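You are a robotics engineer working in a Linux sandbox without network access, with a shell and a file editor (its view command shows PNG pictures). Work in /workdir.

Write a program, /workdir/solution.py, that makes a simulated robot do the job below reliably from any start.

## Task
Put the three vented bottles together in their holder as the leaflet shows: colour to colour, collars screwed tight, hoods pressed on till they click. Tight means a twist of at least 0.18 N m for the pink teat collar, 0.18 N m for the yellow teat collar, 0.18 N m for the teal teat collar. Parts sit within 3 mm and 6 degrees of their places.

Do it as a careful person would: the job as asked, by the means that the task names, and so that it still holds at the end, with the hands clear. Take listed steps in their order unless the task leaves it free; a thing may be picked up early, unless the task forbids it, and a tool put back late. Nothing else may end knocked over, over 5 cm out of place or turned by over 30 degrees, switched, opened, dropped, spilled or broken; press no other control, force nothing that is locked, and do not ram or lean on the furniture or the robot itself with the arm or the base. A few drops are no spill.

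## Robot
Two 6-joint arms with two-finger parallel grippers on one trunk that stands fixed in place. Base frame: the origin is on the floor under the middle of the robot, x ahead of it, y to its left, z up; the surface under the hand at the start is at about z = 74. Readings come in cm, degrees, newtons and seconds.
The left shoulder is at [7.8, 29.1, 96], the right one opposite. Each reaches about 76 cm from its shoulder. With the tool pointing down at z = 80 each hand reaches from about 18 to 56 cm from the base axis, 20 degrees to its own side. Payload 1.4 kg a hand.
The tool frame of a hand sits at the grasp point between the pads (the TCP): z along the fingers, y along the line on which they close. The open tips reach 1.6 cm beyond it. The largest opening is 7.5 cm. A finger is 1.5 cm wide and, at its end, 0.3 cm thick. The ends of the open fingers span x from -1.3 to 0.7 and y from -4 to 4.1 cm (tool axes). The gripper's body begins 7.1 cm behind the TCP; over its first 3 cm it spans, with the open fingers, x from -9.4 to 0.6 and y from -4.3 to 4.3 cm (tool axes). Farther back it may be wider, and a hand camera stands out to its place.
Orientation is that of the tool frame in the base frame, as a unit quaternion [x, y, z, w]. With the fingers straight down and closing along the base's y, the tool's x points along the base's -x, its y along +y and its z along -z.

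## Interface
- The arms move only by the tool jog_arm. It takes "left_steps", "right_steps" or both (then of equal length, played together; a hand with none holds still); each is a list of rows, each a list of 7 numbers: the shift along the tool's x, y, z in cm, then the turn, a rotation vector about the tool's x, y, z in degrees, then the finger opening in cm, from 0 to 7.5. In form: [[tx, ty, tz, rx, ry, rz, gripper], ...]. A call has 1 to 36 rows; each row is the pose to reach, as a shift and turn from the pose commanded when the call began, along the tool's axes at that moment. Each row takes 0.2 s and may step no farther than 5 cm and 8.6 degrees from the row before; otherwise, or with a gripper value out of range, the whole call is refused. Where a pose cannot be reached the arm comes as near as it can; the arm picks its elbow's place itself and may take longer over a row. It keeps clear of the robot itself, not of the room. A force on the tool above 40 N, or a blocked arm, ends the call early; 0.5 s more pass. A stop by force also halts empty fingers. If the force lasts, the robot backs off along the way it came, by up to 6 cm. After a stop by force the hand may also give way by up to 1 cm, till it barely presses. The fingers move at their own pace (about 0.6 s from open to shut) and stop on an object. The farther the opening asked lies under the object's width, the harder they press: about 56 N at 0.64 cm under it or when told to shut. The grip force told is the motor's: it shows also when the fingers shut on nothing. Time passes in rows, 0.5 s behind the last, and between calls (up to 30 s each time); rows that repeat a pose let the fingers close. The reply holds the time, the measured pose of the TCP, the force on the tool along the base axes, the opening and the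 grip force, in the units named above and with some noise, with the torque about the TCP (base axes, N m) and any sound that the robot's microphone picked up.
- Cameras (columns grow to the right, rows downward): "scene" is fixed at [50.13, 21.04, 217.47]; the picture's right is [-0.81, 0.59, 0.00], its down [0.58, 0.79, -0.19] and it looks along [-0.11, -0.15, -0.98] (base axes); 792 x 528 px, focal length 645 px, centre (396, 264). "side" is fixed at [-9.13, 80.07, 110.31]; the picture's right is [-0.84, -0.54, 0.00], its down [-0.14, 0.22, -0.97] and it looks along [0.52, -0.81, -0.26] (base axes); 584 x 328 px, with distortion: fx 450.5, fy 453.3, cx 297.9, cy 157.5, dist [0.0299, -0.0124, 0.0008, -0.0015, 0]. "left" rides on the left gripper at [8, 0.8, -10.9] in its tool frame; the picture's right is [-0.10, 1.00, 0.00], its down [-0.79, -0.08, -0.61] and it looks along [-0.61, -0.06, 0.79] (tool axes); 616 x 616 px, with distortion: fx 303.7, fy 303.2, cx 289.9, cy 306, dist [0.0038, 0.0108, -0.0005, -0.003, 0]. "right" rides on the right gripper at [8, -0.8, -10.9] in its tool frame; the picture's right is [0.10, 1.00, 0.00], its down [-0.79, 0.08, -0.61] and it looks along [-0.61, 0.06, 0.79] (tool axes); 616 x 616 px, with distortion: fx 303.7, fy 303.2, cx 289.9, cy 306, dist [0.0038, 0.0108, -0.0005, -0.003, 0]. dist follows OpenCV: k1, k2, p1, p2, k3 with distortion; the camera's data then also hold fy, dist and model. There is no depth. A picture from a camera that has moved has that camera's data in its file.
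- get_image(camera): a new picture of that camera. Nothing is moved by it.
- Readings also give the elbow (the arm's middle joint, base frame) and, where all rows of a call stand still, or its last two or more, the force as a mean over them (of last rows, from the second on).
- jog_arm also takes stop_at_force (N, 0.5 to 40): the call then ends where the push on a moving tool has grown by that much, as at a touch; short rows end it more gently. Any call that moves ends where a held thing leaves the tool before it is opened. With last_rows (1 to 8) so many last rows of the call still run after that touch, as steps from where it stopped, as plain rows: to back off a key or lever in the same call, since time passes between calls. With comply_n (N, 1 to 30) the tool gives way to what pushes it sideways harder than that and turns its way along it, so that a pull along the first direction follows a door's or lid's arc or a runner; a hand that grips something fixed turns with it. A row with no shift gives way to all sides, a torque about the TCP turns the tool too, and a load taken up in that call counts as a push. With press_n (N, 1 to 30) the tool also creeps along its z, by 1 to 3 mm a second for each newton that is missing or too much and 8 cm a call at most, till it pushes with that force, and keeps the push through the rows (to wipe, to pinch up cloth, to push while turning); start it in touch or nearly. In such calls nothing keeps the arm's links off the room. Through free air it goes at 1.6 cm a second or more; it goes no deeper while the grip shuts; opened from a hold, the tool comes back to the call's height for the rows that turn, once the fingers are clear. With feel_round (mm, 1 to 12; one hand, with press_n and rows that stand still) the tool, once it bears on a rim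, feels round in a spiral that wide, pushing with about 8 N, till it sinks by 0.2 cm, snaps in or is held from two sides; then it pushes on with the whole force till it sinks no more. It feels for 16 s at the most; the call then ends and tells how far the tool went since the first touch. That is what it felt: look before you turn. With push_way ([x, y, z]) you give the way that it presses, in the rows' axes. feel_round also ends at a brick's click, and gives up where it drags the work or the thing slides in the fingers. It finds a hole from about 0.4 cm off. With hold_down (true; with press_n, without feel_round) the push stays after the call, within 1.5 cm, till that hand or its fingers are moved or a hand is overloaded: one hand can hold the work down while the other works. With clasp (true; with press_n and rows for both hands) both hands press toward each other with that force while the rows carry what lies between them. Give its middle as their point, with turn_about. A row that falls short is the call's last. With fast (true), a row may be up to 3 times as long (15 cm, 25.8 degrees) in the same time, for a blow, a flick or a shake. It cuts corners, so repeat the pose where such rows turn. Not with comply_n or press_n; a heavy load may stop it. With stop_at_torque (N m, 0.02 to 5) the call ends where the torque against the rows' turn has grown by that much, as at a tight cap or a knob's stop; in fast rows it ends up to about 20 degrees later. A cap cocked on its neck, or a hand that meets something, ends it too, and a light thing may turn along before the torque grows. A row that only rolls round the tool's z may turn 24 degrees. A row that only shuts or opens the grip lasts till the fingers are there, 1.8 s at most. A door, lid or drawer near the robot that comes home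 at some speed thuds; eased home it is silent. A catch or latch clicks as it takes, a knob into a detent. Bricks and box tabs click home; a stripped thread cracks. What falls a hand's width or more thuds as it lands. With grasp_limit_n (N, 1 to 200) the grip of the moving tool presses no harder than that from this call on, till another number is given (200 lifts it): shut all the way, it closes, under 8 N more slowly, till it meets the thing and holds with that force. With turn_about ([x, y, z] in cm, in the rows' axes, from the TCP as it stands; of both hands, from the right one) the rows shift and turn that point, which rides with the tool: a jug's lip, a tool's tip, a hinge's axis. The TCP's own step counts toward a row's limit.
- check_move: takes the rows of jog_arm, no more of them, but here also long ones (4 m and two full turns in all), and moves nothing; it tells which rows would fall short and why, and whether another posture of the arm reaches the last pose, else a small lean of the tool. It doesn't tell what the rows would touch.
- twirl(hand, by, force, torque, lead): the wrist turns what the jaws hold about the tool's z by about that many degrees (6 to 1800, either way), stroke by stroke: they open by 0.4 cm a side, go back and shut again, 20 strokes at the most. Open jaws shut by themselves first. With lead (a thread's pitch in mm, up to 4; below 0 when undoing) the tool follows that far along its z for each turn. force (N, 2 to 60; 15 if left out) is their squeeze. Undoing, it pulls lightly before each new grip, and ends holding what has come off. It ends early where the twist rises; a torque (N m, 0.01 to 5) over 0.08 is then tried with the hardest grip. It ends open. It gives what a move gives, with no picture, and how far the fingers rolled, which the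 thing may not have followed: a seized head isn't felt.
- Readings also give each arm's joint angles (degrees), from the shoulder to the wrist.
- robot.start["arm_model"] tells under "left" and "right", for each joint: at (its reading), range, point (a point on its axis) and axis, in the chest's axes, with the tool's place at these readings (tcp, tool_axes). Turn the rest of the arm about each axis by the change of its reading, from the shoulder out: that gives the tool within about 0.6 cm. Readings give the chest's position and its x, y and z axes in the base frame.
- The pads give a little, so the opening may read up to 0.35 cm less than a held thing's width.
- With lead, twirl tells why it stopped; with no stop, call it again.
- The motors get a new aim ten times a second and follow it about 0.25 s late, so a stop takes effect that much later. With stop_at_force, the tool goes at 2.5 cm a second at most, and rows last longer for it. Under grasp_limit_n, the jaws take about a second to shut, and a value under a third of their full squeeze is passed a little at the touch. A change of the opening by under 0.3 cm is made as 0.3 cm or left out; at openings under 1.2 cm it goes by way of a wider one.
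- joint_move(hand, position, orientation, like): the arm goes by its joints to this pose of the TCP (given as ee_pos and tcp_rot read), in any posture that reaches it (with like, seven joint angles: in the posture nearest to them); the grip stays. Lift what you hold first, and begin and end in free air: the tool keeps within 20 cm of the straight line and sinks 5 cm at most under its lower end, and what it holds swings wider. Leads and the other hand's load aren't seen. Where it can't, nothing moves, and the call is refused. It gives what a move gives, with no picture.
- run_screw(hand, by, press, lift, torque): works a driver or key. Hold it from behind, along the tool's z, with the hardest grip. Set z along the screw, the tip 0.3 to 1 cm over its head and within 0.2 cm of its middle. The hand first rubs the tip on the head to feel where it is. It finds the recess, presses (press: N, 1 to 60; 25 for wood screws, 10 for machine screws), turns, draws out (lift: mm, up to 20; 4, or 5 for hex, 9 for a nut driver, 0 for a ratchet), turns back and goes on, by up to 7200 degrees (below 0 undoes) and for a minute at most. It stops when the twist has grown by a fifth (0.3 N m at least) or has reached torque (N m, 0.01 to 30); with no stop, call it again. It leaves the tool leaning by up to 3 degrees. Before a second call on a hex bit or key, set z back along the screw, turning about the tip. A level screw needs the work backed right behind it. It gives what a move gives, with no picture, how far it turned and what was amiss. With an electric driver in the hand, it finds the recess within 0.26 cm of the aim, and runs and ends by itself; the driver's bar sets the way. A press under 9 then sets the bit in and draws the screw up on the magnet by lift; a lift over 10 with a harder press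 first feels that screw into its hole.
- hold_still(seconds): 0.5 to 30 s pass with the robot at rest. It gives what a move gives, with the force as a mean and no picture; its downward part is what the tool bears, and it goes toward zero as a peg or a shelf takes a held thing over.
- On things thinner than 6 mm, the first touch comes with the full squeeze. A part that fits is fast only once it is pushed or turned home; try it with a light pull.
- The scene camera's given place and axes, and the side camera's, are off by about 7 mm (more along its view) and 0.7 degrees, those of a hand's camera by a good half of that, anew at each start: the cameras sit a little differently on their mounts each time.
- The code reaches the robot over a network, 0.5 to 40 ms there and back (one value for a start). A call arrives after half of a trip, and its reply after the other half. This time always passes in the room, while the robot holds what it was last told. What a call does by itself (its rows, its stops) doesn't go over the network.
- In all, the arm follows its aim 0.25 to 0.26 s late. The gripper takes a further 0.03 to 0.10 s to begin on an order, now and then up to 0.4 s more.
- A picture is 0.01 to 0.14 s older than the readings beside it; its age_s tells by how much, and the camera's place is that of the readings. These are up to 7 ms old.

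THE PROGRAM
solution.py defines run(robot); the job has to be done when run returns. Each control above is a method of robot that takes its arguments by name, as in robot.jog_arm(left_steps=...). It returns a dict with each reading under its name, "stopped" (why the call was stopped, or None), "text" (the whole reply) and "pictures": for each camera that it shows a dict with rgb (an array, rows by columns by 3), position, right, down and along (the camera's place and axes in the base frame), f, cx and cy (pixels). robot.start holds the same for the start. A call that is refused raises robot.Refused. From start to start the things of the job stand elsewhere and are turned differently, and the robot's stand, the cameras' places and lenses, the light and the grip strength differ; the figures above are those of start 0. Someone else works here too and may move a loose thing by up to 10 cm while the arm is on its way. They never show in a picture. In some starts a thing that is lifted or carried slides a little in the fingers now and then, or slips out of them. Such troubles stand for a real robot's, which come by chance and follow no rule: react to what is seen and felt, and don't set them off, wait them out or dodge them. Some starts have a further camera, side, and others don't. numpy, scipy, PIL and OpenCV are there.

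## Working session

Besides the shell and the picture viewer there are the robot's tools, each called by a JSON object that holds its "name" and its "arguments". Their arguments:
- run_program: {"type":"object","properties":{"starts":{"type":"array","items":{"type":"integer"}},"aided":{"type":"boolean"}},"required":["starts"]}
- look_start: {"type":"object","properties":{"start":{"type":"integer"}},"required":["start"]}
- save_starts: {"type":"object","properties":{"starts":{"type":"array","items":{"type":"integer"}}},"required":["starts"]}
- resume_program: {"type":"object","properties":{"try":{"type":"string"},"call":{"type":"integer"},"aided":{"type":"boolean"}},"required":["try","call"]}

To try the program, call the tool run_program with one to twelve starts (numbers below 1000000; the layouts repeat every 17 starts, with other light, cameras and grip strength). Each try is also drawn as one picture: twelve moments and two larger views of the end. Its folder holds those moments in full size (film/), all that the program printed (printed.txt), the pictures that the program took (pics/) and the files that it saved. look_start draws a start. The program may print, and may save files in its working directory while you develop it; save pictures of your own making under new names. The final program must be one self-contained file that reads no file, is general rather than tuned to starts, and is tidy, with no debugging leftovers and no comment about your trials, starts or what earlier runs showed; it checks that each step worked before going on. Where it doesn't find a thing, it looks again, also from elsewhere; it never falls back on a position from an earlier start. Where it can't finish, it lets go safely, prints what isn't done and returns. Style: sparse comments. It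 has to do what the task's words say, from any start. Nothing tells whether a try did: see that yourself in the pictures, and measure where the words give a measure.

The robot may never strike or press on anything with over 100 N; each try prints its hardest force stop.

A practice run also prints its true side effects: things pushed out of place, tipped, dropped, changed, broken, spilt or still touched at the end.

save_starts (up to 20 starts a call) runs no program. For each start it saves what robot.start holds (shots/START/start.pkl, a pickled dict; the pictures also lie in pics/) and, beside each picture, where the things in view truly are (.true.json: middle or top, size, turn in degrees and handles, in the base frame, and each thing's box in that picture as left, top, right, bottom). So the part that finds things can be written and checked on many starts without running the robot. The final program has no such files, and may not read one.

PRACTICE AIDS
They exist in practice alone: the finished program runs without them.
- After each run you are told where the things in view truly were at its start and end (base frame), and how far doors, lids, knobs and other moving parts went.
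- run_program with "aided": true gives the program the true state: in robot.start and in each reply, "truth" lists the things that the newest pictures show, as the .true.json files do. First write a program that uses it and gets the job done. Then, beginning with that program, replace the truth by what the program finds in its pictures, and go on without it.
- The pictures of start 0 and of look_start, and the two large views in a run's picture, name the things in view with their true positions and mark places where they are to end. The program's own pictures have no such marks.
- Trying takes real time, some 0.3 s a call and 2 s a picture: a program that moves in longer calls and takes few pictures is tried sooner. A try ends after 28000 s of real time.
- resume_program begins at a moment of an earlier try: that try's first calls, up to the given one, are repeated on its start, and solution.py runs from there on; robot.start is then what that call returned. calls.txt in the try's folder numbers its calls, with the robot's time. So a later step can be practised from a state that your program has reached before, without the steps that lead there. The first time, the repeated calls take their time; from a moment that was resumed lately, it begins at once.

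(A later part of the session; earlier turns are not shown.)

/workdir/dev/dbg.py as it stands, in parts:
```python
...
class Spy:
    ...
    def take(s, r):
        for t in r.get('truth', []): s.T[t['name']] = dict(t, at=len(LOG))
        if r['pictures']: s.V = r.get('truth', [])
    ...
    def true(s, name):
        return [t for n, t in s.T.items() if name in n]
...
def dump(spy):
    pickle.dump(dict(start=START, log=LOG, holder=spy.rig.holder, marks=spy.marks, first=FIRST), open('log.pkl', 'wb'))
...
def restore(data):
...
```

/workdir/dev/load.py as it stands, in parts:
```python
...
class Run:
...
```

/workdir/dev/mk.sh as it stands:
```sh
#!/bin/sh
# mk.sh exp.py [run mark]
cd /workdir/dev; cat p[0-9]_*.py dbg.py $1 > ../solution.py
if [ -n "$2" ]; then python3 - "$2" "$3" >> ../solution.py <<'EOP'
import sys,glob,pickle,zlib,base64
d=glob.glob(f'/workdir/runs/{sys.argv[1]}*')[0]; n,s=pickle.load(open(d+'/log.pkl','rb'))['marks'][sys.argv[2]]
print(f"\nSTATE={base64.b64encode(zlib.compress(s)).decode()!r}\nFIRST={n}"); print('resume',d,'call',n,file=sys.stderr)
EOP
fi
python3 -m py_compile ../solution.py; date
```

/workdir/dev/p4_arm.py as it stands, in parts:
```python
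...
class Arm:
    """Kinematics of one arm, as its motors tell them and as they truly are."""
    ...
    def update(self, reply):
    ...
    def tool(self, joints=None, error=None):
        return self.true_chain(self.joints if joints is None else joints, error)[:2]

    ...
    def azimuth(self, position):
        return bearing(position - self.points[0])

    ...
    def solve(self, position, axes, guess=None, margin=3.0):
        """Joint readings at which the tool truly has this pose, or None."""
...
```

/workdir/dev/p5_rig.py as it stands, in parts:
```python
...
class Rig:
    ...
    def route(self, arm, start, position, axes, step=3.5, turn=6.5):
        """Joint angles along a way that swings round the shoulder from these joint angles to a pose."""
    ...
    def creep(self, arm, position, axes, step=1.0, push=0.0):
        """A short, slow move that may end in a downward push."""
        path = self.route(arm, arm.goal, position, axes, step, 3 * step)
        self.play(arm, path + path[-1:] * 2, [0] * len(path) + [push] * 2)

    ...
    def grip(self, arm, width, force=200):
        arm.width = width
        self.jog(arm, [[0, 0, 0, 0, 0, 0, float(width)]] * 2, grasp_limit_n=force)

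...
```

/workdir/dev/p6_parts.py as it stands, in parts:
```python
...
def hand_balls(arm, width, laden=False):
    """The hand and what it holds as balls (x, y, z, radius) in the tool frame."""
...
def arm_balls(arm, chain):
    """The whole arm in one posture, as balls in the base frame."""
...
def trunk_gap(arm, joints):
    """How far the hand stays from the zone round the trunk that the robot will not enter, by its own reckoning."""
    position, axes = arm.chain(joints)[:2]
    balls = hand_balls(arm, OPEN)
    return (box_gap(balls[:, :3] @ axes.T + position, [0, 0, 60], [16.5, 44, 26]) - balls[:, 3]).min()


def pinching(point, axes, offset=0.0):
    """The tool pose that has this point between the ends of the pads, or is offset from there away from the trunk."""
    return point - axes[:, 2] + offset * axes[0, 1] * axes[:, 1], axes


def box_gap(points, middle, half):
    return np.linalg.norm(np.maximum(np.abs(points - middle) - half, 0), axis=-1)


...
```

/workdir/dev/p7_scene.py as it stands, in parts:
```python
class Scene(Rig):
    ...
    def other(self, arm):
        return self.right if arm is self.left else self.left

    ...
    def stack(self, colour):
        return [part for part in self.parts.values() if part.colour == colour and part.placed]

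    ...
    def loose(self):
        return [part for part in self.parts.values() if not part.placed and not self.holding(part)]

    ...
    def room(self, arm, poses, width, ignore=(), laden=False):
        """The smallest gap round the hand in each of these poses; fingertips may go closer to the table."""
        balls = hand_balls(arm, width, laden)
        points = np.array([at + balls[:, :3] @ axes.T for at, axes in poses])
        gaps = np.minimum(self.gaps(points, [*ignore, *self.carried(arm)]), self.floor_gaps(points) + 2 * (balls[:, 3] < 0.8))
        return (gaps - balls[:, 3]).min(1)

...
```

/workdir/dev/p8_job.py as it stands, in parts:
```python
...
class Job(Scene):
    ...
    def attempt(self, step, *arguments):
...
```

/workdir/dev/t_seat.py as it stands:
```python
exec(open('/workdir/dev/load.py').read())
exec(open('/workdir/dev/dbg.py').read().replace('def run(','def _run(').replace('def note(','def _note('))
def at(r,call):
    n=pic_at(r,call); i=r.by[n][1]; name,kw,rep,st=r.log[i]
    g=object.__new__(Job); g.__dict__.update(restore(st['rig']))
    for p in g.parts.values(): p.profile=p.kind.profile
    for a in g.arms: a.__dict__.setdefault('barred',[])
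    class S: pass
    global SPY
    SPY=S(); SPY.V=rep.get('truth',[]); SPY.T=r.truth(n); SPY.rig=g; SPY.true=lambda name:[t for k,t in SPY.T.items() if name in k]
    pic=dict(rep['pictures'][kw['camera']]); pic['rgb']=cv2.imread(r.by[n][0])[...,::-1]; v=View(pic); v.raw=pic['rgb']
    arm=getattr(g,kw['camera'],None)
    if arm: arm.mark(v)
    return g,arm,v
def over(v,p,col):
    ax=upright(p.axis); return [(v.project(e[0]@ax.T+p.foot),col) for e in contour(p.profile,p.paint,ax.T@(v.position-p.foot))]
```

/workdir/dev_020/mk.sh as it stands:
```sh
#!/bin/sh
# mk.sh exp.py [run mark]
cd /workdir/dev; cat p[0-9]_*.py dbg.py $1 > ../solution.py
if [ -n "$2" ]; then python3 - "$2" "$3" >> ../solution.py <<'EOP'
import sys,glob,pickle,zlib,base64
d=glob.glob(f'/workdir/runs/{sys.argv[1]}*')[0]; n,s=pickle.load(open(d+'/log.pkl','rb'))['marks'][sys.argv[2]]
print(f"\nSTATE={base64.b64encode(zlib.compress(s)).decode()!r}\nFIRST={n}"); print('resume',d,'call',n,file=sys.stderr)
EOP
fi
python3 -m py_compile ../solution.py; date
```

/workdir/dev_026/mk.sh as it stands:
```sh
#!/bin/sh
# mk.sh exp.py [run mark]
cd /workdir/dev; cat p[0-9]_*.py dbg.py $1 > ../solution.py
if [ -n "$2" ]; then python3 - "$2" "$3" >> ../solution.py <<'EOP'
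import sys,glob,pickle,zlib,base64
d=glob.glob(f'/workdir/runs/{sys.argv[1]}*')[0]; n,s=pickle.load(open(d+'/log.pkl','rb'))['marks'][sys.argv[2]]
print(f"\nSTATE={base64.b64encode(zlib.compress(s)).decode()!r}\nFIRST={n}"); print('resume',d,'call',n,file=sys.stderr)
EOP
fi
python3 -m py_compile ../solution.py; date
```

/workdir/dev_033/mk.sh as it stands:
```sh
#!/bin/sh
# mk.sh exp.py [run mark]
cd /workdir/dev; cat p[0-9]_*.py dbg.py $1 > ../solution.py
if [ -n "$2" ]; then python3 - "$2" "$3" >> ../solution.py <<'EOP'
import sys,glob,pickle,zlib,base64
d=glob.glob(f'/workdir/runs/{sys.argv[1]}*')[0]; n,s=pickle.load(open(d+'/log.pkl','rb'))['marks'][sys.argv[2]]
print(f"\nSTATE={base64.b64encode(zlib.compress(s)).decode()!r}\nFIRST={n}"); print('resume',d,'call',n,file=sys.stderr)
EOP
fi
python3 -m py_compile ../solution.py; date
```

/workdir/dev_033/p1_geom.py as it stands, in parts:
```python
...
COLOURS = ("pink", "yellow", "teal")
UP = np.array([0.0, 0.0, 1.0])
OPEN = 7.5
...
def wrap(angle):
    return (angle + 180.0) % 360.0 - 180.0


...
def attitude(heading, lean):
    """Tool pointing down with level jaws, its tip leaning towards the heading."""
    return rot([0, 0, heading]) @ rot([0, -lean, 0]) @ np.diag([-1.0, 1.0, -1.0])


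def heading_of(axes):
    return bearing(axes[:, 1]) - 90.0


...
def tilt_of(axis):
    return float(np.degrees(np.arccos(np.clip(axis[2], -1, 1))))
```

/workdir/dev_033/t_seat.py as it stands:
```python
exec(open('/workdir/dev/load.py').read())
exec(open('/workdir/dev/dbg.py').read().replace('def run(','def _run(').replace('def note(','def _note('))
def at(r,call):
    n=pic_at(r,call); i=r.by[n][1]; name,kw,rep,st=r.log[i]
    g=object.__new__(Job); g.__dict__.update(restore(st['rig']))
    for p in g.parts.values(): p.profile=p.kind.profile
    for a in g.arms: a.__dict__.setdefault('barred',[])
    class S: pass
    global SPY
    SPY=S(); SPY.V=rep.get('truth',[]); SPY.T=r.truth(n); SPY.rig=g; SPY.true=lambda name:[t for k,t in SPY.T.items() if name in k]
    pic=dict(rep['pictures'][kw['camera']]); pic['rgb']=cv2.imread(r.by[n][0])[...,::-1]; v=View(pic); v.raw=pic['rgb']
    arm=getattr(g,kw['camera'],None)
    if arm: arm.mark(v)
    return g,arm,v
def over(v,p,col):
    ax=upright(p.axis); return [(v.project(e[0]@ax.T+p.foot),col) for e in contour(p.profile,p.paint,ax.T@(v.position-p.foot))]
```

```bash
cd /workdir; cat > dev/t_a.py <<'E'
import glob,re,numpy as np
for d in sorted(glob.glob('/workdir/runs/0[23]*')):
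    try: L=open(d+'/notes.txt').read().split('\n')
    except Exception: continue
    if any('INJECT' in l for l in L): continue
    mark=''
    for l in L:
        if 'MARK' in l: mark=l.split('MARK')[1]
        m=re.match(r'\[(\d+)\] +held (.*?) \[(.*?)\] \[(.*?)\]',l)
        if m:
            v=np.array(m[3].split(),float); t=np.array(m[4].split(),float)
            if v[2]<-0.35 or abs(v[0])>0.9: print(d[14:],mark,'|',m[2],v,t)
        m=re.match(r'\[(\d+)\] +meet \[(.*?)\]',l)
        if m and float(m[2].split()[2])<-0.7: print(d[14:],l[:120])
E
python3 dev/t_a.py
```

```text
023_start7  install vent teal | vent for the teal bottle [ 0.61 -0.   -0.44] [0.3 0.2]
023_start7  install vent yellow | vent for the yellow bottle [ 0.69 -0.   -0.4 ] [1.29 0.05]
023_start7  install collar yellow | yellow collar [-0.12 -0.   -0.39] [-13.68   0.11]
024_start46  install vent teal | vent for the teal bottle [ 0.19  0.   -0.74] [ 0.9  -0.26]
024_start46  both teal | teal bottle [ 0.08 -0.   -0.53] [ 1.4  -0.33]
024_start47  install vent teal | vent for the teal bottle [-0.08  0.   -0.37] [ 0.08 -0.17]
026_start59  install collar pink | pink collar [-0.17  0.   -0.38] [-0.01 -0.38]
026_start62 [392]    meet [-0.28  0.31 -0.92] [ 0.02 -0.03  1.  ] 0.69 ERR [-0.22  0.16  0.08] tilt 2
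026_start62  both teal | teal bottle [-0.19  0.01 -0.89] [-0.86 -0.3 ]
032_start71  both yellow | yellow bottle [ 0.28  0.   -1.19] [-1.19 -0.72]
033_start78  install bottle teal | teal bottle [-0.2  -0.01 -0.66] [-1.55  0.59]
039_start102  both yellow | yellow bottle [-0.07  0.   -0.58] [-0.12 -0.24]
039_start106  both yellow | yellow bottle [ 0.03  0.   -0.61] [ 0.86 -0.7 ]
039_start108  install hood teal | teal hood [-0.28 -0.   -0.45] [-0.    0.11]
```

```bash
cd /workdir; cat > dev/t_a.py <<'E'
exec(open('/workdir/dev/t_seat.py').read())
def job(data):
    g=object.__new__(Job); g.__dict__.update(restore(data)); return g
rooms=[];G=[]
for d in sorted(glob.glob('/workdir/runs/03[79]_*')):
    M=pickle.load(open(d+'/log.pkl','rb'))['marks']
    for c in COLOURS:
        if 'run down '+c in M:
            g=job(M['run down '+c][1]); arm=next(a for a in g.arms if a.held)
            p,R=arm.tool(arm.goal)
            rooms.append([g.room(arm,[(p-dz*UP,R)],6.3,g.stack(c))[0] for dz in (0,1.9)]+[arm.solve(p-1.9*UP,R) is not None,tilt_of(-R[:,2])])
        if 'both '+c in M:
            g=job(M['both '+c][1]); arm=next(a for a in g.arms if a.held); h=g.other(arm); arm.held=None
            p,R=arm.tool(); row=[]
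            for dz,w in ((0,4.35),(1.9,4.6),(1.9,6.3)):
                j=arm.solve(p-dz*UP,R,arm.joints); arm.width=arm.opening=w; h.width=7.5
                for chain in (Arm.chain,Arm.true_chain):
                    a,b=arm_balls(arm,chain(arm,j))[:,None],arm_balls(h,chain(h,h.joints))
                    row.append((np.linalg.norm(a[...,:3]-b[:,:3],axis=-1)-a[...,3]-b[:,3]).min())
            G.append(row+[wrap(heading_of(R)-heading_of(h.tool()[1])),(arm.read[0]-h.read[0])[2]])
rooms=np.array(rooms);G=np.array(G)
print(rooms[np.argsort(rooms[:,1])][:8]); print(rooms[:,2].mean())
print(np.percentile(G,[0,10,50,90,100],axis=0)); print(G[np.argsort(G[:,4])][:8])
E
python3 dev/t_a.py
```

```text
[[ 0.6  -0.4   1.   25.  ]
 [ 0.61 -0.25  1.   25.  ]
 [ 0.79 -0.11  1.   20.  ]
 [ 0.92 -0.03  1.   20.  ]
 [ 1.59  0.01  1.   25.  ]
 [ 0.93  0.13  1.   20.  ]
 [ 0.94  0.15  1.   20.  ]
 [ 1.    0.31  1.   25.  ]]
1.0
[[ -0.27   1.12  -0.94   0.4   -1.47  -0.37 -83.78   5.14]
 [  0.27   1.21  -0.46   0.51  -1.09  -0.24 -80.31   6.15]
 [  1.37   2.     0.65   1.23  -0.02   0.45 -75.73   7.71]
 [  2.46   2.58   1.67   1.81   1.06   1.06 117.49   9.18]
 [  3.42   2.81   2.54   2.01   1.81   1.28 122.22  11.31]]
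[[ -0.09   1.16  -0.81   0.5   -1.47  -0.34 -76.08   8.22]
 [ -0.04   1.17  -0.77   0.51  -1.44  -0.31 -75.72   8.25]
 [  0.3    1.12  -0.52   0.4   -1.32  -0.24 -77.68   7.75]
 [ -0.27   1.2   -0.94   0.45  -1.29  -0.35 -80.34  11.31]
 [ -0.     1.87  -0.4    1.1   -1.14   0.27 -80.2   11.16]
 [  0.51   1.43  -0.28   0.75  -1.11   0.01 -78.43   7.79]
 [  0.27   1.21  -0.52   0.51  -1.1   -0.2  -76.37   6.93]
 [  0.23   1.16  -0.56   0.46  -1.08  -0.31 -75.61   7.08]]
```

```bash
cd /workdir/dev; cat > x_lift.py <<'E'
def experiment(g, spy):
    arm = next(a for a in g.arms if a.held)
    bottle = arm.held
    colour = arm.held.colour
    def tell():
        spy.get_image(camera=arm.name)
        c = spy.true(colour + ' teat collar')[0]
        p, R = arm.tool()
        print('w', arm.opening, arm.squeeze, 'collar', c['centre'], c['tilt'], 'above foot %.2f' % ((p + R[:, 2])[2] - c['foot_top_z'][0]), 'Fz', arm.force[2])
    tell()
    arm.held = None
    position, axes = arm.tool(arm.goal)
    for depth in DEPTHS:
        g.grip(arm, 5.6)
        g.creep(arm, position - depth * UP, axes)
        g.grip(arm, 0)
        print(depth, end=' '); tell()
    arm.take(bottle, bottle.foot, UP)
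    for k in range(7):
        if not g.attempt(g.rise, arm, 2.5, 1.0): tell(); break
        tell()
DEPTHS = (0.3, 0.5, 0.7, 1.1, 1.3, 1.6, 0.9)
E
./mk.sh x_lift.py 039_start106 "run down pink"
```

```text
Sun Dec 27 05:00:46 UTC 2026resume /workdir/runs/039_start106 call 296
```

{"name": "resume_program", "arguments": {"try": "runs/039_start106", "call": 296, "aided": true}}

```text
start 106: the program ran to its end; ended at 526 s after 43 calls; force stops 0; side effects: vb bottle pink is still touched; vb collar pink is still touched; picture: runs/041_start106/film.png
truly, at the start (base frame, cm): bottle holder middle [46.0, 1.9, 75.8], turned -60.0 degrees; pink vented bottle middle [39.8, 20.4, 79.2], turned -75.0 degrees; vent tube middle [55.2, 36.4, 80.2], turned -105.0 degrees; yellow vented bottle middle [36.0, 28.1, 79.2], turned -82.0 degrees; vent tube middle [53.8, 31.1, 80.2], turned -105.0 degrees; teal vented bottle middle [28.3, 41.2, 79.2], turned -102.0 degrees; vent tube middle [52.3, 25.8, 80.2], turned -105.0 degrees; pink teat collar middle [31.4, -34.8, 76.6], turned 14.0 degrees; pink bottle hood middle [51.0, -18.3, 76.3], turned 9.0 degrees; yellow teat collar middle [29.1, -12.0, 76.6], turned -24.0 degrees; yellow bottle hood middle [52.4, -36.1, 76.3], turned -13.0 degrees; teal teat collar middle [36.0, -19.6, 76.6], turned 7.0 degrees; teal bottle hood middle [59.3, -21.5, 76.3], turned -23.0 degrees; drying stand middle [53.8, 31.1, 78.8], turned -105.0 degrees
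truly, at the end (base frame, cm): bottle holder middle [46.0, 1.9, 75.8], turned -60.0 degrees; pink vented bottle middle [42.2, 9.0, 97.8], turned -142.0 degrees; vent tube middle [45.9, 1.9, 82.0], turned -125.0 degrees; yellow vented bottle middle [45.9, 2.0, 80.3], turned -83.0 degrees; vent tube middle [50.0, -5.0, 82.0], turned 164.0 degrees; teal vented bottle middle [49.9, -5.0, 80.3], turned 175.0 degrees; vent tube middle [42.2, 8.9, 99.6], turned -174.0 degrees; pink teat collar middle [42.2, 9.0, 104.4], turned -175.0 degrees; pink bottle hood middle [51.0, -18.3, 76.3], turned 9.0 degrees; yellow teat collar middle [29.1, -12.0, 76.6], turned -24.0 degrees; yellow bottle hood middle [52.4, -36.1, 76.3], turned -13.0 degrees; teal teat collar middle [36.0, -19.6, 76.6], turned 7.0 degrees; teal bottle hood middle [59.3, -21.5, 76.3], turned -23.0 degrees; drying stand middle [53.7, 31.2, 78.8], turned -105.0 degrees; leaflet middle [76.4, 10.8, 87.3], turned -82.0 degrees
w 4.34 57.2 collar [41.9, 8.9, 86.8] 0 above foot 0.50 Fz 3.0
0.3 w 4.37 56.9 collar [42.2, 9.0, 86.9] 1 above foot 0.10 Fz 1.8
0.5 w 4.37 57.1 collar [42.2, 9.0, 86.9] 1 above foot -0.34 Fz 1.6
0.7 w 4.37 57.6 collar [42.2, 9.0, 86.9] 1 above foot -0.37 Fz 1.4
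1.1 w 4.6 57.0 collar [42.3, 9.0, 86.9] 1 above foot -0.62 Fz 2.2
1.3 w 4.6 57.1 collar [42.3, 9.0, 86.9] 1 above foot -0.81 Fz 1.8
1.6 w 4.6 56.9 collar [42.3, 9.0, 86.9] 1 above foot -1.37 Fz 0.5
0.9 w 4.37 57.5 collar [42.3, 8.9, 87.1] 1 above foot -0.39 Fz -2.7
w 4.37 56.7 collar [42.4, 8.9, 89.3] 1 above foot -0.34 Fz -2.3
w 4.37 56.9 collar [42.4, 8.9, 91.6] 1 above foot -0.30 Fz -2.3
w 4.37 57.0 collar [42.4, 8.9, 94.2] 1 above foot -0.29 Fz -1.6
w 4.37 56.5 collar [42.3, 9.0, 96.6] 1 above foot -0.34 Fz -1.4
w 4.37 57.0 collar [42.4, 9.0, 99.3] 1 above foot -0.30 Fz -1.3
w 4.37 56.5 collar [42.4, 8.9, 101.9] 1 above foot -0.36 Fz -1.7
w 4.37 57.1 collar [42.2, 9.0, 104.4] 1 above foot -0.43 Fz -2.7
```

```bash
cd /workdir/dev; ./mk.sh x_lift.py 033_start78 "run down teal"
```

```text
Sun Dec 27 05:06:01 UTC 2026resume /workdir/runs/033_start78 call 469
```

{"name": "resume_program", "arguments": {"try": "runs/033_start78", "call": 469, "aided": true}}

```text
start 78: the program ran to its end; ended at 859 s after 43 calls; force stops 0; side effects: vb bottle teal is still touched; picture: runs/042_start78/film.png
truly, at the start (base frame, cm): bottle holder middle [41.1, 3.3, 75.8], turned -85.0 degrees; pink vented bottle middle [42.7, 29.6, 79.2], turned -110.0 degrees; vent tube middle [52.1, 38.6, 80.2], turned -91.0 degrees; yellow vented bottle middle [34.5, 23.6, 79.2], turned -122.0 degrees; vent tube middle [52.0, 33.1, 80.2], turned -91.0 degrees; teal vented bottle middle [30.4, 36.6, 79.2], turned -41.0 degrees; vent tube middle [52.0, 27.6, 80.2], turned -91.0 degrees; pink teat collar middle [25.2, -28.8, 76.6], turned 9.0 degrees; pink bottle hood middle [50.6, -11.8, 76.3], turned -2.0 degrees; yellow teat collar middle [27.6,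 -13.9, 76.6], turned -23.0 degrees; yellow bottle hood middle [44.7, -32.7, 76.3], turned 23.0 degrees; teal teat collar middle [37.0, -18.0, 76.6], turned -34.0 degrees; teal bottle hood middle [54.6, -24.0, 76.3], turned 19.0 degrees; drying stand middle [52.0, 33.1, 78.8], turned -91.0 degrees
truly, at the end (base frame, cm): bottle holder middle [41.1, 3.3, 75.8], turned -85.0 degrees; pink vented bottle middle [40.4, 11.4, 80.3], turned 160.0 degrees; vent tube middle [40.4, 11.4, 82.0], turned -176.0 degrees; yellow vented bottle middle [41.1, 3.3, 80.3], turned 160.0 degrees; vent tube middle [41.8, -4.5, 99.8], turned 179.0 degrees; teal vented bottle middle [41.8, -4.5, 98.1], turned 174.0 degrees; vent tube middle [41.1, 3.3, 82.0], turned -161.0 degrees; pink teat collar middle [40.4, 11.4, 86.9], turned 70.0 degrees; pink bottle hood middle [50.6, -11.8, 76.3], turned -2.0 degrees; yellow teat collar middle [41.1, 3.3, 86.9], turned 54.0 degrees; yellow bottle hood middle [44.7, -32.7, 76.3], turned 23.0 degrees; teal teat collar middle [41.7, -4.5, 104.6], turned 51.0 degrees; teal bottle hood middle [54.6, -24.0, 76.3], turned 19.0 degrees; drying stand middle [52.0, 33.3, 78.8], turned -91.0 degrees; leaflet middle [73.6, -5.5, 87.3], turned -76.0 degrees
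w 4.32 54.1 collar [41.6, -4.6, 86.9] 1 above foot 0.73 Fz 0.4
0.3 w 4.35 54.7 collar [41.7, -4.3, 86.9] 2 above foot 0.48 Fz 2.7
0.5 w 4.35 54.5 collar [41.8, -4.4, 86.9] 1 above foot -0.03 Fz 0.6
0.7 w 4.35 54.5 collar [41.7, -4.5, 86.9] 1 above foot -0.23 Fz 2.6
1.1 w 4.56 55.3 collar [41.9, -4.3, 86.8] 2 above foot -0.41 Fz 2.0
1.3 w 4.62 54.4 collar [41.9, -4.5, 86.9] 0 above foot -1.03 Fz 1.5
1.6 w 4.62 54.9 collar [41.9, -4.3, 86.9] 2 above foot -0.97 Fz 1.0
0.9 w 4.59 55.4 collar [41.8, -4.5, 86.9] 0 above foot -0.56 Fz 0.2
w 4.59 55.5 collar [41.8, -4.5, 89.1] 0 above foot -0.52 Fz -2.1
w 4.59 55.3 collar [41.9, -4.5, 91.7] 0 above foot -0.52 Fz -2.5
w 4.59 54.8 collar [41.8, -4.5, 94.2] 0 above foot -0.57 Fz -2.3
w 4.59 55.5 collar [41.8, -4.5, 96.6] 0 above foot -0.53 Fz -2.0
w 4.59 55.0 collar [41.8, -4.4, 99.6] 0 above foot -0.61 Fz -0.3
w 4.59 54.9 collar [41.7, -4.5, 102.2] 0 above foot -0.61 Fz -2.5
w 4.59 54.9 collar [41.7, -4.5, 104.6] 0 above foot -0.56 Fz -3.3
```

```bash
cd /workdir/dev; cat > x_trunk.py <<'E'
import re
def experiment(g, spy):
    for a in g.arms:
        a.held = None; a.update(spy.start); a.aim = a.goal = a.joints; a.drag = np.zeros(6)
    arm = g.right
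    part = g.parts['collar', 'teal']
    point = np.array([22.35, -22.95, 75.0])
    out = []
    for lean in (-10, 0, 10, 20, 30, 40):
        for heading in range(-120, 121, 15):
            for offset in (1.0,):
                pose = pinching(point, attitude(heading, lean), offset)
                low = arm.solve(*pose, margin=1)
                high = arm.solve(pose[0] + 8 * UP, pose[1], margin=1)
                if low is None or high is None: continue
                gap = trunk_gap(arm, low)
                room = g.room(arm, [pose], 7.5, [part])[0]
                if room < 0: continue
                arm.width = 7.5
                path = g.route(arm, arm.goal, np.r_[28, -25, 95.0], pose[1], 6, 12) if arm.solve(np.r_[28, -25, 95.0], pose[1], margin=0.5) is not None else []
                rows = g.rows(arm, path + [high, low])
                text = spy.robot.check_move(right_steps=rows)['text']
                print(lean, heading, 'gap %.1f room %.1f' % (gap, room), len(rows), re.findall(r'row \d+[^;]*;[^)]*', text)[-1:] if 'short' in text else 'OK')
                out.append((lean, heading, low, text))
    pickle.dump(out, open('trunk.pkl', 'wb'))
E
cat > t_a.py <<'E'
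exec(open('/workdir/dev/t_seat.py').read())
r=Run('039_start96')
g,arm,v=at(r,416); print(g.parts['collar','teal'].foot, arm.error)
for i,l in enumerate(r.log):
    if 'out of reach' in l[2]['text']:
        j=l[3]['right']['joints']; p,R=arm.chain(j)[:2]; b=hand_balls(arm,OPEN); P=b[:,:3]@R.T+p
        gaps=box_gap(P,[0,0,60],[16.5,44,26])-b[:,3]; k=gaps.argmin()
        print(i+1,j,p,heading_of(R),tilt_of(-R[:,2]),'gap',gaps.min(),b[k],P[k],'true',arm.tool(j)[0], 'elbow',l[2]['right_elbow'],arm.chain(j)[2][3:])
        print(l[2]['text'].split('\n')[-3:])
E
python3 t_a.py
```

```text
[ 22.17 -23.32  74.  ] [-0.51  0.05  1.46  2.98 -1.55 -0.45  1.33 -0.68  0.45  0.2  -0.52  0.31  0.29 -0.44  0.32  0.14 -0.   -0.    0.03  0.21 -0.  ]
418 [ 14.81 -15.08 157.72  23.99  68.29 -66.  ] [ 23.41 -22.9   81.57] 82.56519802308205 25.32039292744308 gap 0.38680014003268015 [-0.6   4.85 -5.8   1.3 ] [ 18.01 -24.13  86.76] true [ 22.72 -23.94  81.18] elbow [1.59, -31.21, 121.6] [[ 20.26 -26.23 105.66]
 [ 25.63 -24.81  99.38]
 [ 22.32 -24.34  95.27]]
["right joints allow a turn about the tool's z of: [170.0, 0.0]", 'chest position: [-0.01, -0.01, 96.01]', 'chest axes: [[1.0, 0.0, 0.0], [0.0, 1.0, 0.0], [0.0, 0.0, 1.0]]']
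431 [ 24.31 -12.61 155.29  23.41  80.29 -47.3 ] [ 23.3  -22.61  81.59] 72.25289844625007 16.9155909564669 gap 0.5003098987199435 [-0.6   4.85 -5.8   1.3 ] [ 18.01 -22.04  86.99] true [ 22.65 -24.02  81.18] elbow [2.6, -31.5, 121.81] [[ 20.44 -23.48 105.92]
 [ 25.56 -21.17  99.69]
 [ 22.58 -21.86  95.36]]
["right joints allow a turn about the tool's z of: [140.0, 0.0]", 'chest position: [-0.01, -0.01, 96.01]', 'chest axes: [[1.0, 0.0, 0.0], [0.0, 1.0, 0.0], [0.0, 0.0, 1.0]]']
444 [ 27.68  -6.87 150.38  36.44 106.02 105.71] [ 23.44 -21.43  81.54] -77.44240088863255 16.018152935677836 gap 0.5292205766227907 [-0.6  -4.85 -5.8   1.3 ] [ 18.09 -21.63  86.91] true [ 22.77 -22.96  81.26] elbow [5.2, -30.38, 122.2] [[ 22.13 -21.53 106.09]
 [ 25.64 -19.7   98.7 ]
 [ 22.6  -22.39  95.3 ]]
["right joints allow a turn about the tool's z of: [0.0, -150.0]", 'chest position: [-0.01, -0.01, 96.01]', 'chest axes: [[1.0, 0.0, 0.0], [0.0, 1.0, 0.0], [0.0, 0.0, 1.0]]']
456 [ 14.41 -17.96 156.31  28.16  68.6  -66.11] [ 23.41 -23.13  82.71] 82.20519103864808 25.132714321383663 gap 1.0840107285793958 [-0.6   4.85 -5.8   1.3 ] [ 17.97 -24.3   87.87] true [ 22.76 -24.15  82.29] elbow [0.71, -31.42, 121.32] [[ 20.15 -26.36 106.8 ]
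 [ 25.55 -24.98 100.53]
 [ 22.25 -24.5   96.41]]
["right joints allow a turn about the tool's z of: [160.0, 0.0]", 'chest position: [-0.01, -0.01, 96.01]', 'chest axes: [[1.0, 0.0, 0.0], [0.0, 1.0, 0.0], [0.0, 0.0, 1.0]]']
469 [ 24.71 -12.48 154.91  23.88  80.39 -47.3 ] [ 23.29 -22.5   81.67] 72.65044420394122 16.673863668676915 gap 0.5574314269784695 [-0.6   4.85 -5.8   1.3 ] [ 18.01 -21.95  87.09] true [ 22.65 -23.93  81.27] elbow [2.6, -31.5, 121.78] [[ 20.51 -23.32 106.02]
 [ 25.59 -20.99  99.77]
 [ 22.6  -21.71  95.45]]
["right joints allow a turn about the tool's z of: [140.0, 0.0]", 'chest position: [-0.01, -0.01, 96.01]', 'chest axes: [[1.0, 0.0, 0.0], [0.0, 1.0, 0.0], [0.0, 0.0, 1.0]]']
```

```bash
cd /workdir/dev; cat > t_a.py <<'E'
exec(open('/workdir/dev/t_seat.py').read())
r=Run('039_start96')
g,arm,v=at(r,416); part=g.parts['collar','teal']
print(arm.limits.T,[(str(p),p.foot[:2]) for p in g.loose()])
for point in ([22.17,-23.3,75],[21,-15,75]):
  point=np.array(point)
  for arm in g.arms:
    print(arm.name,point,arm.azimuth(point))
    for lean in (-40,-30,-20,-10,0,15,25,35,45):
        row=[]
        for off in range(-100,101,10):
            h=arm.azimuth(point)+off
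            pose=pinching(point,attitude(h,lean))
            low=arm.solve(*pose); high=None if low is None else arm.solve(pose[0]+6.4*UP,pose[1],low)
            room=g.room(arm,[pose],7,[part])[0]
            row.append('  . ' if high is None else '  r ' if room<0.4 else '%4.1f'%trunk_gap(arm,low))
        print('%4d'%lean,' '.join(row))
E
python3 t_a.py; grep -ho "teat collar middle \[2[0-4][^]]*\]" -r /workdir/runs/*/printed.txt | head -3; python3 - <<'E'
import glob,json,numpy as np
P=[]
for f in glob.glob('/workdir/shots/*/pics/000_scene.true.json'):
    T=json.load(open(f)); T=T if isinstance(T,list) else T.get('things',T)
    P+=[(t['centre'][0],t['centre'][1],t['name']) for t in T if 'collar' in t['name'] or 'hood' in t['name'] or 'vented' in t['name']]
print(sorted(set(P))[:14])
E
```

```text
[[-148.  -88.    2.  -88.    2. -118.]
 [ 173.  118.  175.   88.  178.  118.]] [('teal collar', array([ 22.17, -23.32])), ('pink hood', array([ 40.46, -15.9 ])), ('yellow hood', array([ 48.46, -34.93])), ('teal hood', array([ 60.25, -14.3 ]))]
left [ 22.17 -23.3   75.  ] -73.11057200098435
 -40   .    .    .    .    .    .    .    .    .    .    .    .    .    .    .    .    .    .    .    .    . 
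 -30   .    .    .    .    .    .    .    .    .    .    .    .    .    .    .    .    .    .    .    .    . 
 -20   .    .    .    .    .    .    .    .    .    .    .    .    .    .    .    .    .    .    .    .    . 
 -10   .    .    .    .    .    .    .    .    .    .    .    .    .    .    .    .    .    .    .    .    . 
   0   .    .    .    .    .    .    .    .    .    .    .    .    .    .    .    .    .    .    .    .    . 
  15   .    .    .    .    .    .    .    .    .    .    .    .    .    .    .    .    .    .    .    .    . 
  25   .    .    .    .    .    r    r    r   0.8  0.9  0.7   r    r    r    r    r    .    .    .    .    . 
  35   .    .    .    .   0.5  0.4  0.4  0.6  0.9  0.8  0.4   r    r    r    r    r    r    r    .    .    . 
  45   .    .    .   2.2  1.7  1.4  1.1  1.0  1.1  0.8   r    r    r    r    r    r    r    r    .    .    . 
right [ 22.17 -23.3   75.  ] 22.524250455905708
 -40   r    r    r    r    r    r    r    r    r    r    r    r    r    r    r    r    r    r    r    r    r 
 -30  0.7  1.6  2.4  2.8  3.0  3.0  3.0  3.0  3.1  3.3  3.4  3.5  2.9  2.4  1.7  0.7 -0.2 -1.1   r    r    r 
 -20  0.6  1.3  2.0  1.7  1.4  1.3  1.2  1.2  1.3  1.4  1.6  1.9  2.2  2.3  1.4  0.6 -0.2 -1.0   r    r    r 
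 -10  0.5  1.0  0.8   r    r    r    r    r    r    r    r    r   0.6  1.1  1.0  0.4 -0.2 -0.8   r    r    r 
   0  0.3  0.2   r    r    r    r    r    r    r    r    r    r    r  -0.5  0.5  0.1 -0.2 -0.6   r    r    r 
  15 -0.2   r    r    r    r    r    r    r    r    r    r    r    r    r  -0.9 -0.2 -0.2 -0.4   r    r    r 
  25   .    r    r    r    r    r    r    r    r    .    .    .    .    r    r  -0.5 -0.2 -0.3 -1.0   r    r 
  35   .    .    r    r    r    r    r    .    .    .    .    .    .    .    .  -0.7 -0.4 -0.3 -0.7 -1.0   . 
  45   .    .    .    r    r    r    .    .    .    .    .    .    .    .    .    .  -0.6 -0.4 -0.5   .    . 
left [ 21 -15  75] -71.54977026544854
 -40   r    r    .    .    .    .    .    .    .    .    .    .    .    .    .    .    .    .    .    .    r 
 -30   r    r    .    .    .    .    .    .    .    .    .    .    .    .    .    .    .    .    .    r    r 
 -20   r    r    r    .    .    .    .    .    .    .    .    .    .    .    .    .    .    .    r    r    r 
 -10   r    r    r    r    .    .    .    .    .    .    .    .    .    .    .    .    .    r    r    r    r 
   0   r    r    r    r    r    r    r    r    r    r   0.4  0.7   r    r    r    r    r    r    r    r    r 
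  15   r    r    r    r    r    r    r    r    r    r    r    r    r    r    r    r    r    r    r    r    r 
  25   r    r    r    r    r    r    r    r    r    r    r    r    r    r    r    r    r    r    r    r    r 
  35   .   0.7   r    r    r    r    r    r    r    r    r    r    r    r    r    r    r    r    r    r    r 
  45   .    r    r    r    r    r    r    r    r    r    r    r    r    r    r    r    r    r    r    r    . 
right [ 21 -15  75] 45.00000000000001
 -40   r    r    r    r    r    r    r    r    r    r    r    r    r    r    r    r    r    r    r    r    r 
 -30  1.5  1.8  2.2  2.2  2.2  2.2   r    r    r    r    r    r    r  -1.0 -1.3   r    r    r    r    r    r 
 -20  1.2  1.3  1.1   r    r    r    r   0.9  1.0  1.2  1.4  0.6 -0.3 -1.1   r    r    r    r    r    r    r 
 -10   r    r    r    r    r    r    r    r    r    r    r   0.1 -0.7 -1.3   r    r    r    r    r    r    r 
   0   r    r    r    r    r    r    r    r    r    r    r    r  -1.1 -1.3   r    r    r    r    r    r    r 
  15   r    r    r    r    r    r    r    r    r    r    r    r    r    r    r    r    r    r    r    r    r 
  25   .    r    r    r    r    r    r    r    r    r    r    r    r    r    r    r    r    r    r    r    r 
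  35   .    .    r    r    r    r    r    r    r    .    .    .    .    r    r    r    r    r    r    r    . 
  45   .    .    .    r    r    r    r    .    .    .    .    .    .    .    .    r    r    r  -1.3   .    . 
[(22.5, -21.1, 'teal teat collar'), (22.6, -25.9, 'pink teat collar'), (22.6, -22.8, 'teal teat collar'), (23.4, 20.4, 'yellow vented bottle'), (23.8, -14.3, 'yellow teat collar'), (23.8, 22.7, 'yellow vented bottle'), (24.0, -22.8, 'teal teat collar'), (24.3, -14.1, 'yellow teat collar'), (24.5, -27.8, 'pink teat collar'), (24.6, -17.5, 'teal teat collar'), (25.0, -13.4, 'yellow teat collar'), (25.0, 21.6, 'yellow vented bottle'), (25.0, 38.0, 'teal vented bottle'), (25.1, -35.2, 'pink teat collar')]
```

```bash
cd /workdir; grep -v settle runs/039_start96/notes.txt | sed -n '/^\[581\]/,$p' | cut -c1-200 | grep -v " way \|holder\| at \| stack " | head -40; grep "^\[49[2-8]\]" runs/039_start96/notes.txt | cut -c1-200; cat > dev/t_a.py <<'E'
import glob,re,numpy as np
D={}
for d in sorted(glob.glob('/workdir/runs/03[2379]*')):
    L=open(d+'/notes.txt').read().split('\n'); mark='';k=0
    for l in L:
        if 'MARK' in l: mark=l.split('MARK')[1].split()
        m=re.match(r'\[(\d+)\] +down \[(.*?)\] (\S+) \[(.*?)\]',l)
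        if m: D.setdefault(mark[1] if mark[0]=='install' else 'stack',[]).append((np.linalg.norm(np.array(m[2].split(),float)),float(m[3]),np.linalg.norm(np.array(m[4].split(),float)[:2]),d[14:],m[1]))
for k,v in D.items():
    a=np.array([x[:3] for x in v]); print(k,len(a)); print(np.percentile(a,[5,50,90,99,100],axis=0).round(2).T)
print(sorted(D['hood'],key=lambda x:-x[1])[:8])
E
python3 dev/t_a.py
```

```text
[581]       held pink hood [0.02 0.   0.01] [ 0.01 10.94] [1.47, 1.35] ERR [ 0.09  0.1  -0.11] tilt 10
[581]    over pink hood [-0.04 -0.22] 0.19 0.17 TRUE miss [ 0.  -0.4] tilt 10 foot 90.3
[588]       held pink hood [-0.03  0.01  0.04] [ 0.01 10.94] [1.46, 1.43] ERR [ 0.11  0.08 -0.09] tilt 10
[588]    over pink hood [0.07 0.26] 0.01 0.2 TRUE miss [0.1 0.1] tilt 10 foot 90.1
[595]       held pink hood [ 0.02 -0.   -0.01] [ 0.01 10.94] [1.47, 1.37] ERR [ 0.06  0.06 -0.05] tilt 10
[595]    over pink hood [-0.09  0.06] 0.05 0.47 TRUE miss [ 0.  -0.1] tilt 10 foot 90.1
[596]    down [-0.09 -0.07] 0.1 [-0.1  0.6  1.2]
[597]    down [-0.12 -0.18] 0.19 [-1.   0.7  3.5]
[602]    check pink hood [-0.03  0.01  0.11] 0.23 0.76 ERR [ 0.03 -0.01  0.01] tilt 0
[602]    check pink hood [-0.01 -0.06  0.06] 1.38 0.64 ERR [ 0.05 -0.06 -0.04] tilt 0
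[602] MARK press hood pink
[613]    press 10 6.5 [-0.8  0.9  7.9] [-0.04  0.09  0.04] False
[614]    press 10 9.0 [ 0.   0.6 10. ] [-0.05  0.13  0.01] False
[615]    press 10 11.5 [ 1.9 -0.3 14.8] [-0.07  0.13 -0.02] False
[616]    press 10 14.0 [ 1.  -0.5 16.2] [-0.07  0.14 -0.06] False
[617] jog_arm heard: snap
[617]    press 10 16.5 [ 1.5 -0.5 19.8] [-0.07  0.08 -0.04] True
[621]    check pink hood [-0.08  0.04  0.02] 0.39 0.77 ERR [-0.02 -0.05  0.02] tilt 0
[492]       settle [-0.09 -0.13 -0.82] [0. 0. 0. 0. 0. 0.]
[493]       settle [ 0.11 -0.01  0.22] [-0.04 -0.22 -0.6   0.37 -0.13 -0.07]
[494]       settle [0.03 0.06 0.12] [ 0.02 -0.15 -0.46  0.31 -0.14 -0.03]
[495]       holder [0.05 0.02 0.08] 0.64
[495]       stack pink [-0.12 -0.06  0.18] [ 0. -0.  1.] 0.8 ERR [ 0.08 -0.1   0.17] tilt 0
[496]       side holder [-0.12 -0.23  0.  ] 1.0
[496]       stack pink [0.03 0.04 0.02] [ 0. -0.  1.] 0.85 ERR [ 0.12 -0.05  0.01] tilt 0
[496]       held pink hood [ 0.03  0.   -0.09] [-0.   -0.11] [1.69, 1.59] ERR [ 0.03 -0.13  0.03] tilt 0
[496]    over pink hood [0.03 0.07] 0.03 0.13 TRUE miss [0.1 0.1] tilt 0 foot 90.5
[497]    down [0.04 0.22] 0.19 [4.1 3.6 0.2]
[498]    down [0.08 0.36] 0.33 [3.8 4.  5.7]
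bottle 292
[[ 0.03  0.11  0.19  0.28  0.36]
 [-0.1   0.01  0.11  0.33  0.38]
 [ 0.22  0.92  2.22  4.63  6.17]]
vent 310
[[ 0.04  0.13  0.26  0.7   0.97]
 [-0.19  0.01  0.37  1.03  1.25]
 [ 0.28  0.88  4.88  5.96  7.86]]
collar 142
[[ 0.03  0.11  0.18  0.29  0.62]
 [-0.14 -0.03  0.02  0.54  0.78]
 [ 0.5   1.5   3.77  6.06  6.86]]
stack 274
[[ 0.04  0.12  0.22  0.29  0.35]
 [-0.18 -0.04  0.17  0.45  0.54]
 [ 0.22  1.06  2.31  4.91  5.41]]
hood 285
[[ 2.000e-02  9.000e-02  1.800e-01  3.400e-01  5.700e-01]
 [-2.100e-01  1.000e-02  2.000e-01  7.400e-01  1.270e+00]
 [ 3.000e-01  1.420e+00  4.780e+00  7.660e+00  1.146e+01]]
[(np.float64(0.45607017003965516), 1.27, np.float64(2.0518284528683193), '032_start68', '492'), (np.float64(0.17804493814764857), 1.1, np.float64(2.23606797749979), '032_start68', '467'), (np.float64(0.1746424919657298), 0.84, np.float64(2.8600699292150185), '032_start68', '485'), (np.float64(0.3352610922848042), 0.72, np.float64(3.04138126514911), '032_start68', '503'), (np.float64(0.21095023109728986), 0.72, np.float64(0.9219544457292886), '032_start68', '514'), (np.float64(0.5720139858430037), 0.69, np.float64(1.16619037896906), '039_start96', '578'), (np.float64(0.24515301344262524), 0.67, np.float64(1.5297058540778354), '033_start85', '538'), (np.float64(0.20024984394500786), 0.65, np.float64(3.312099032335839), '032_start68', '476')]
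```

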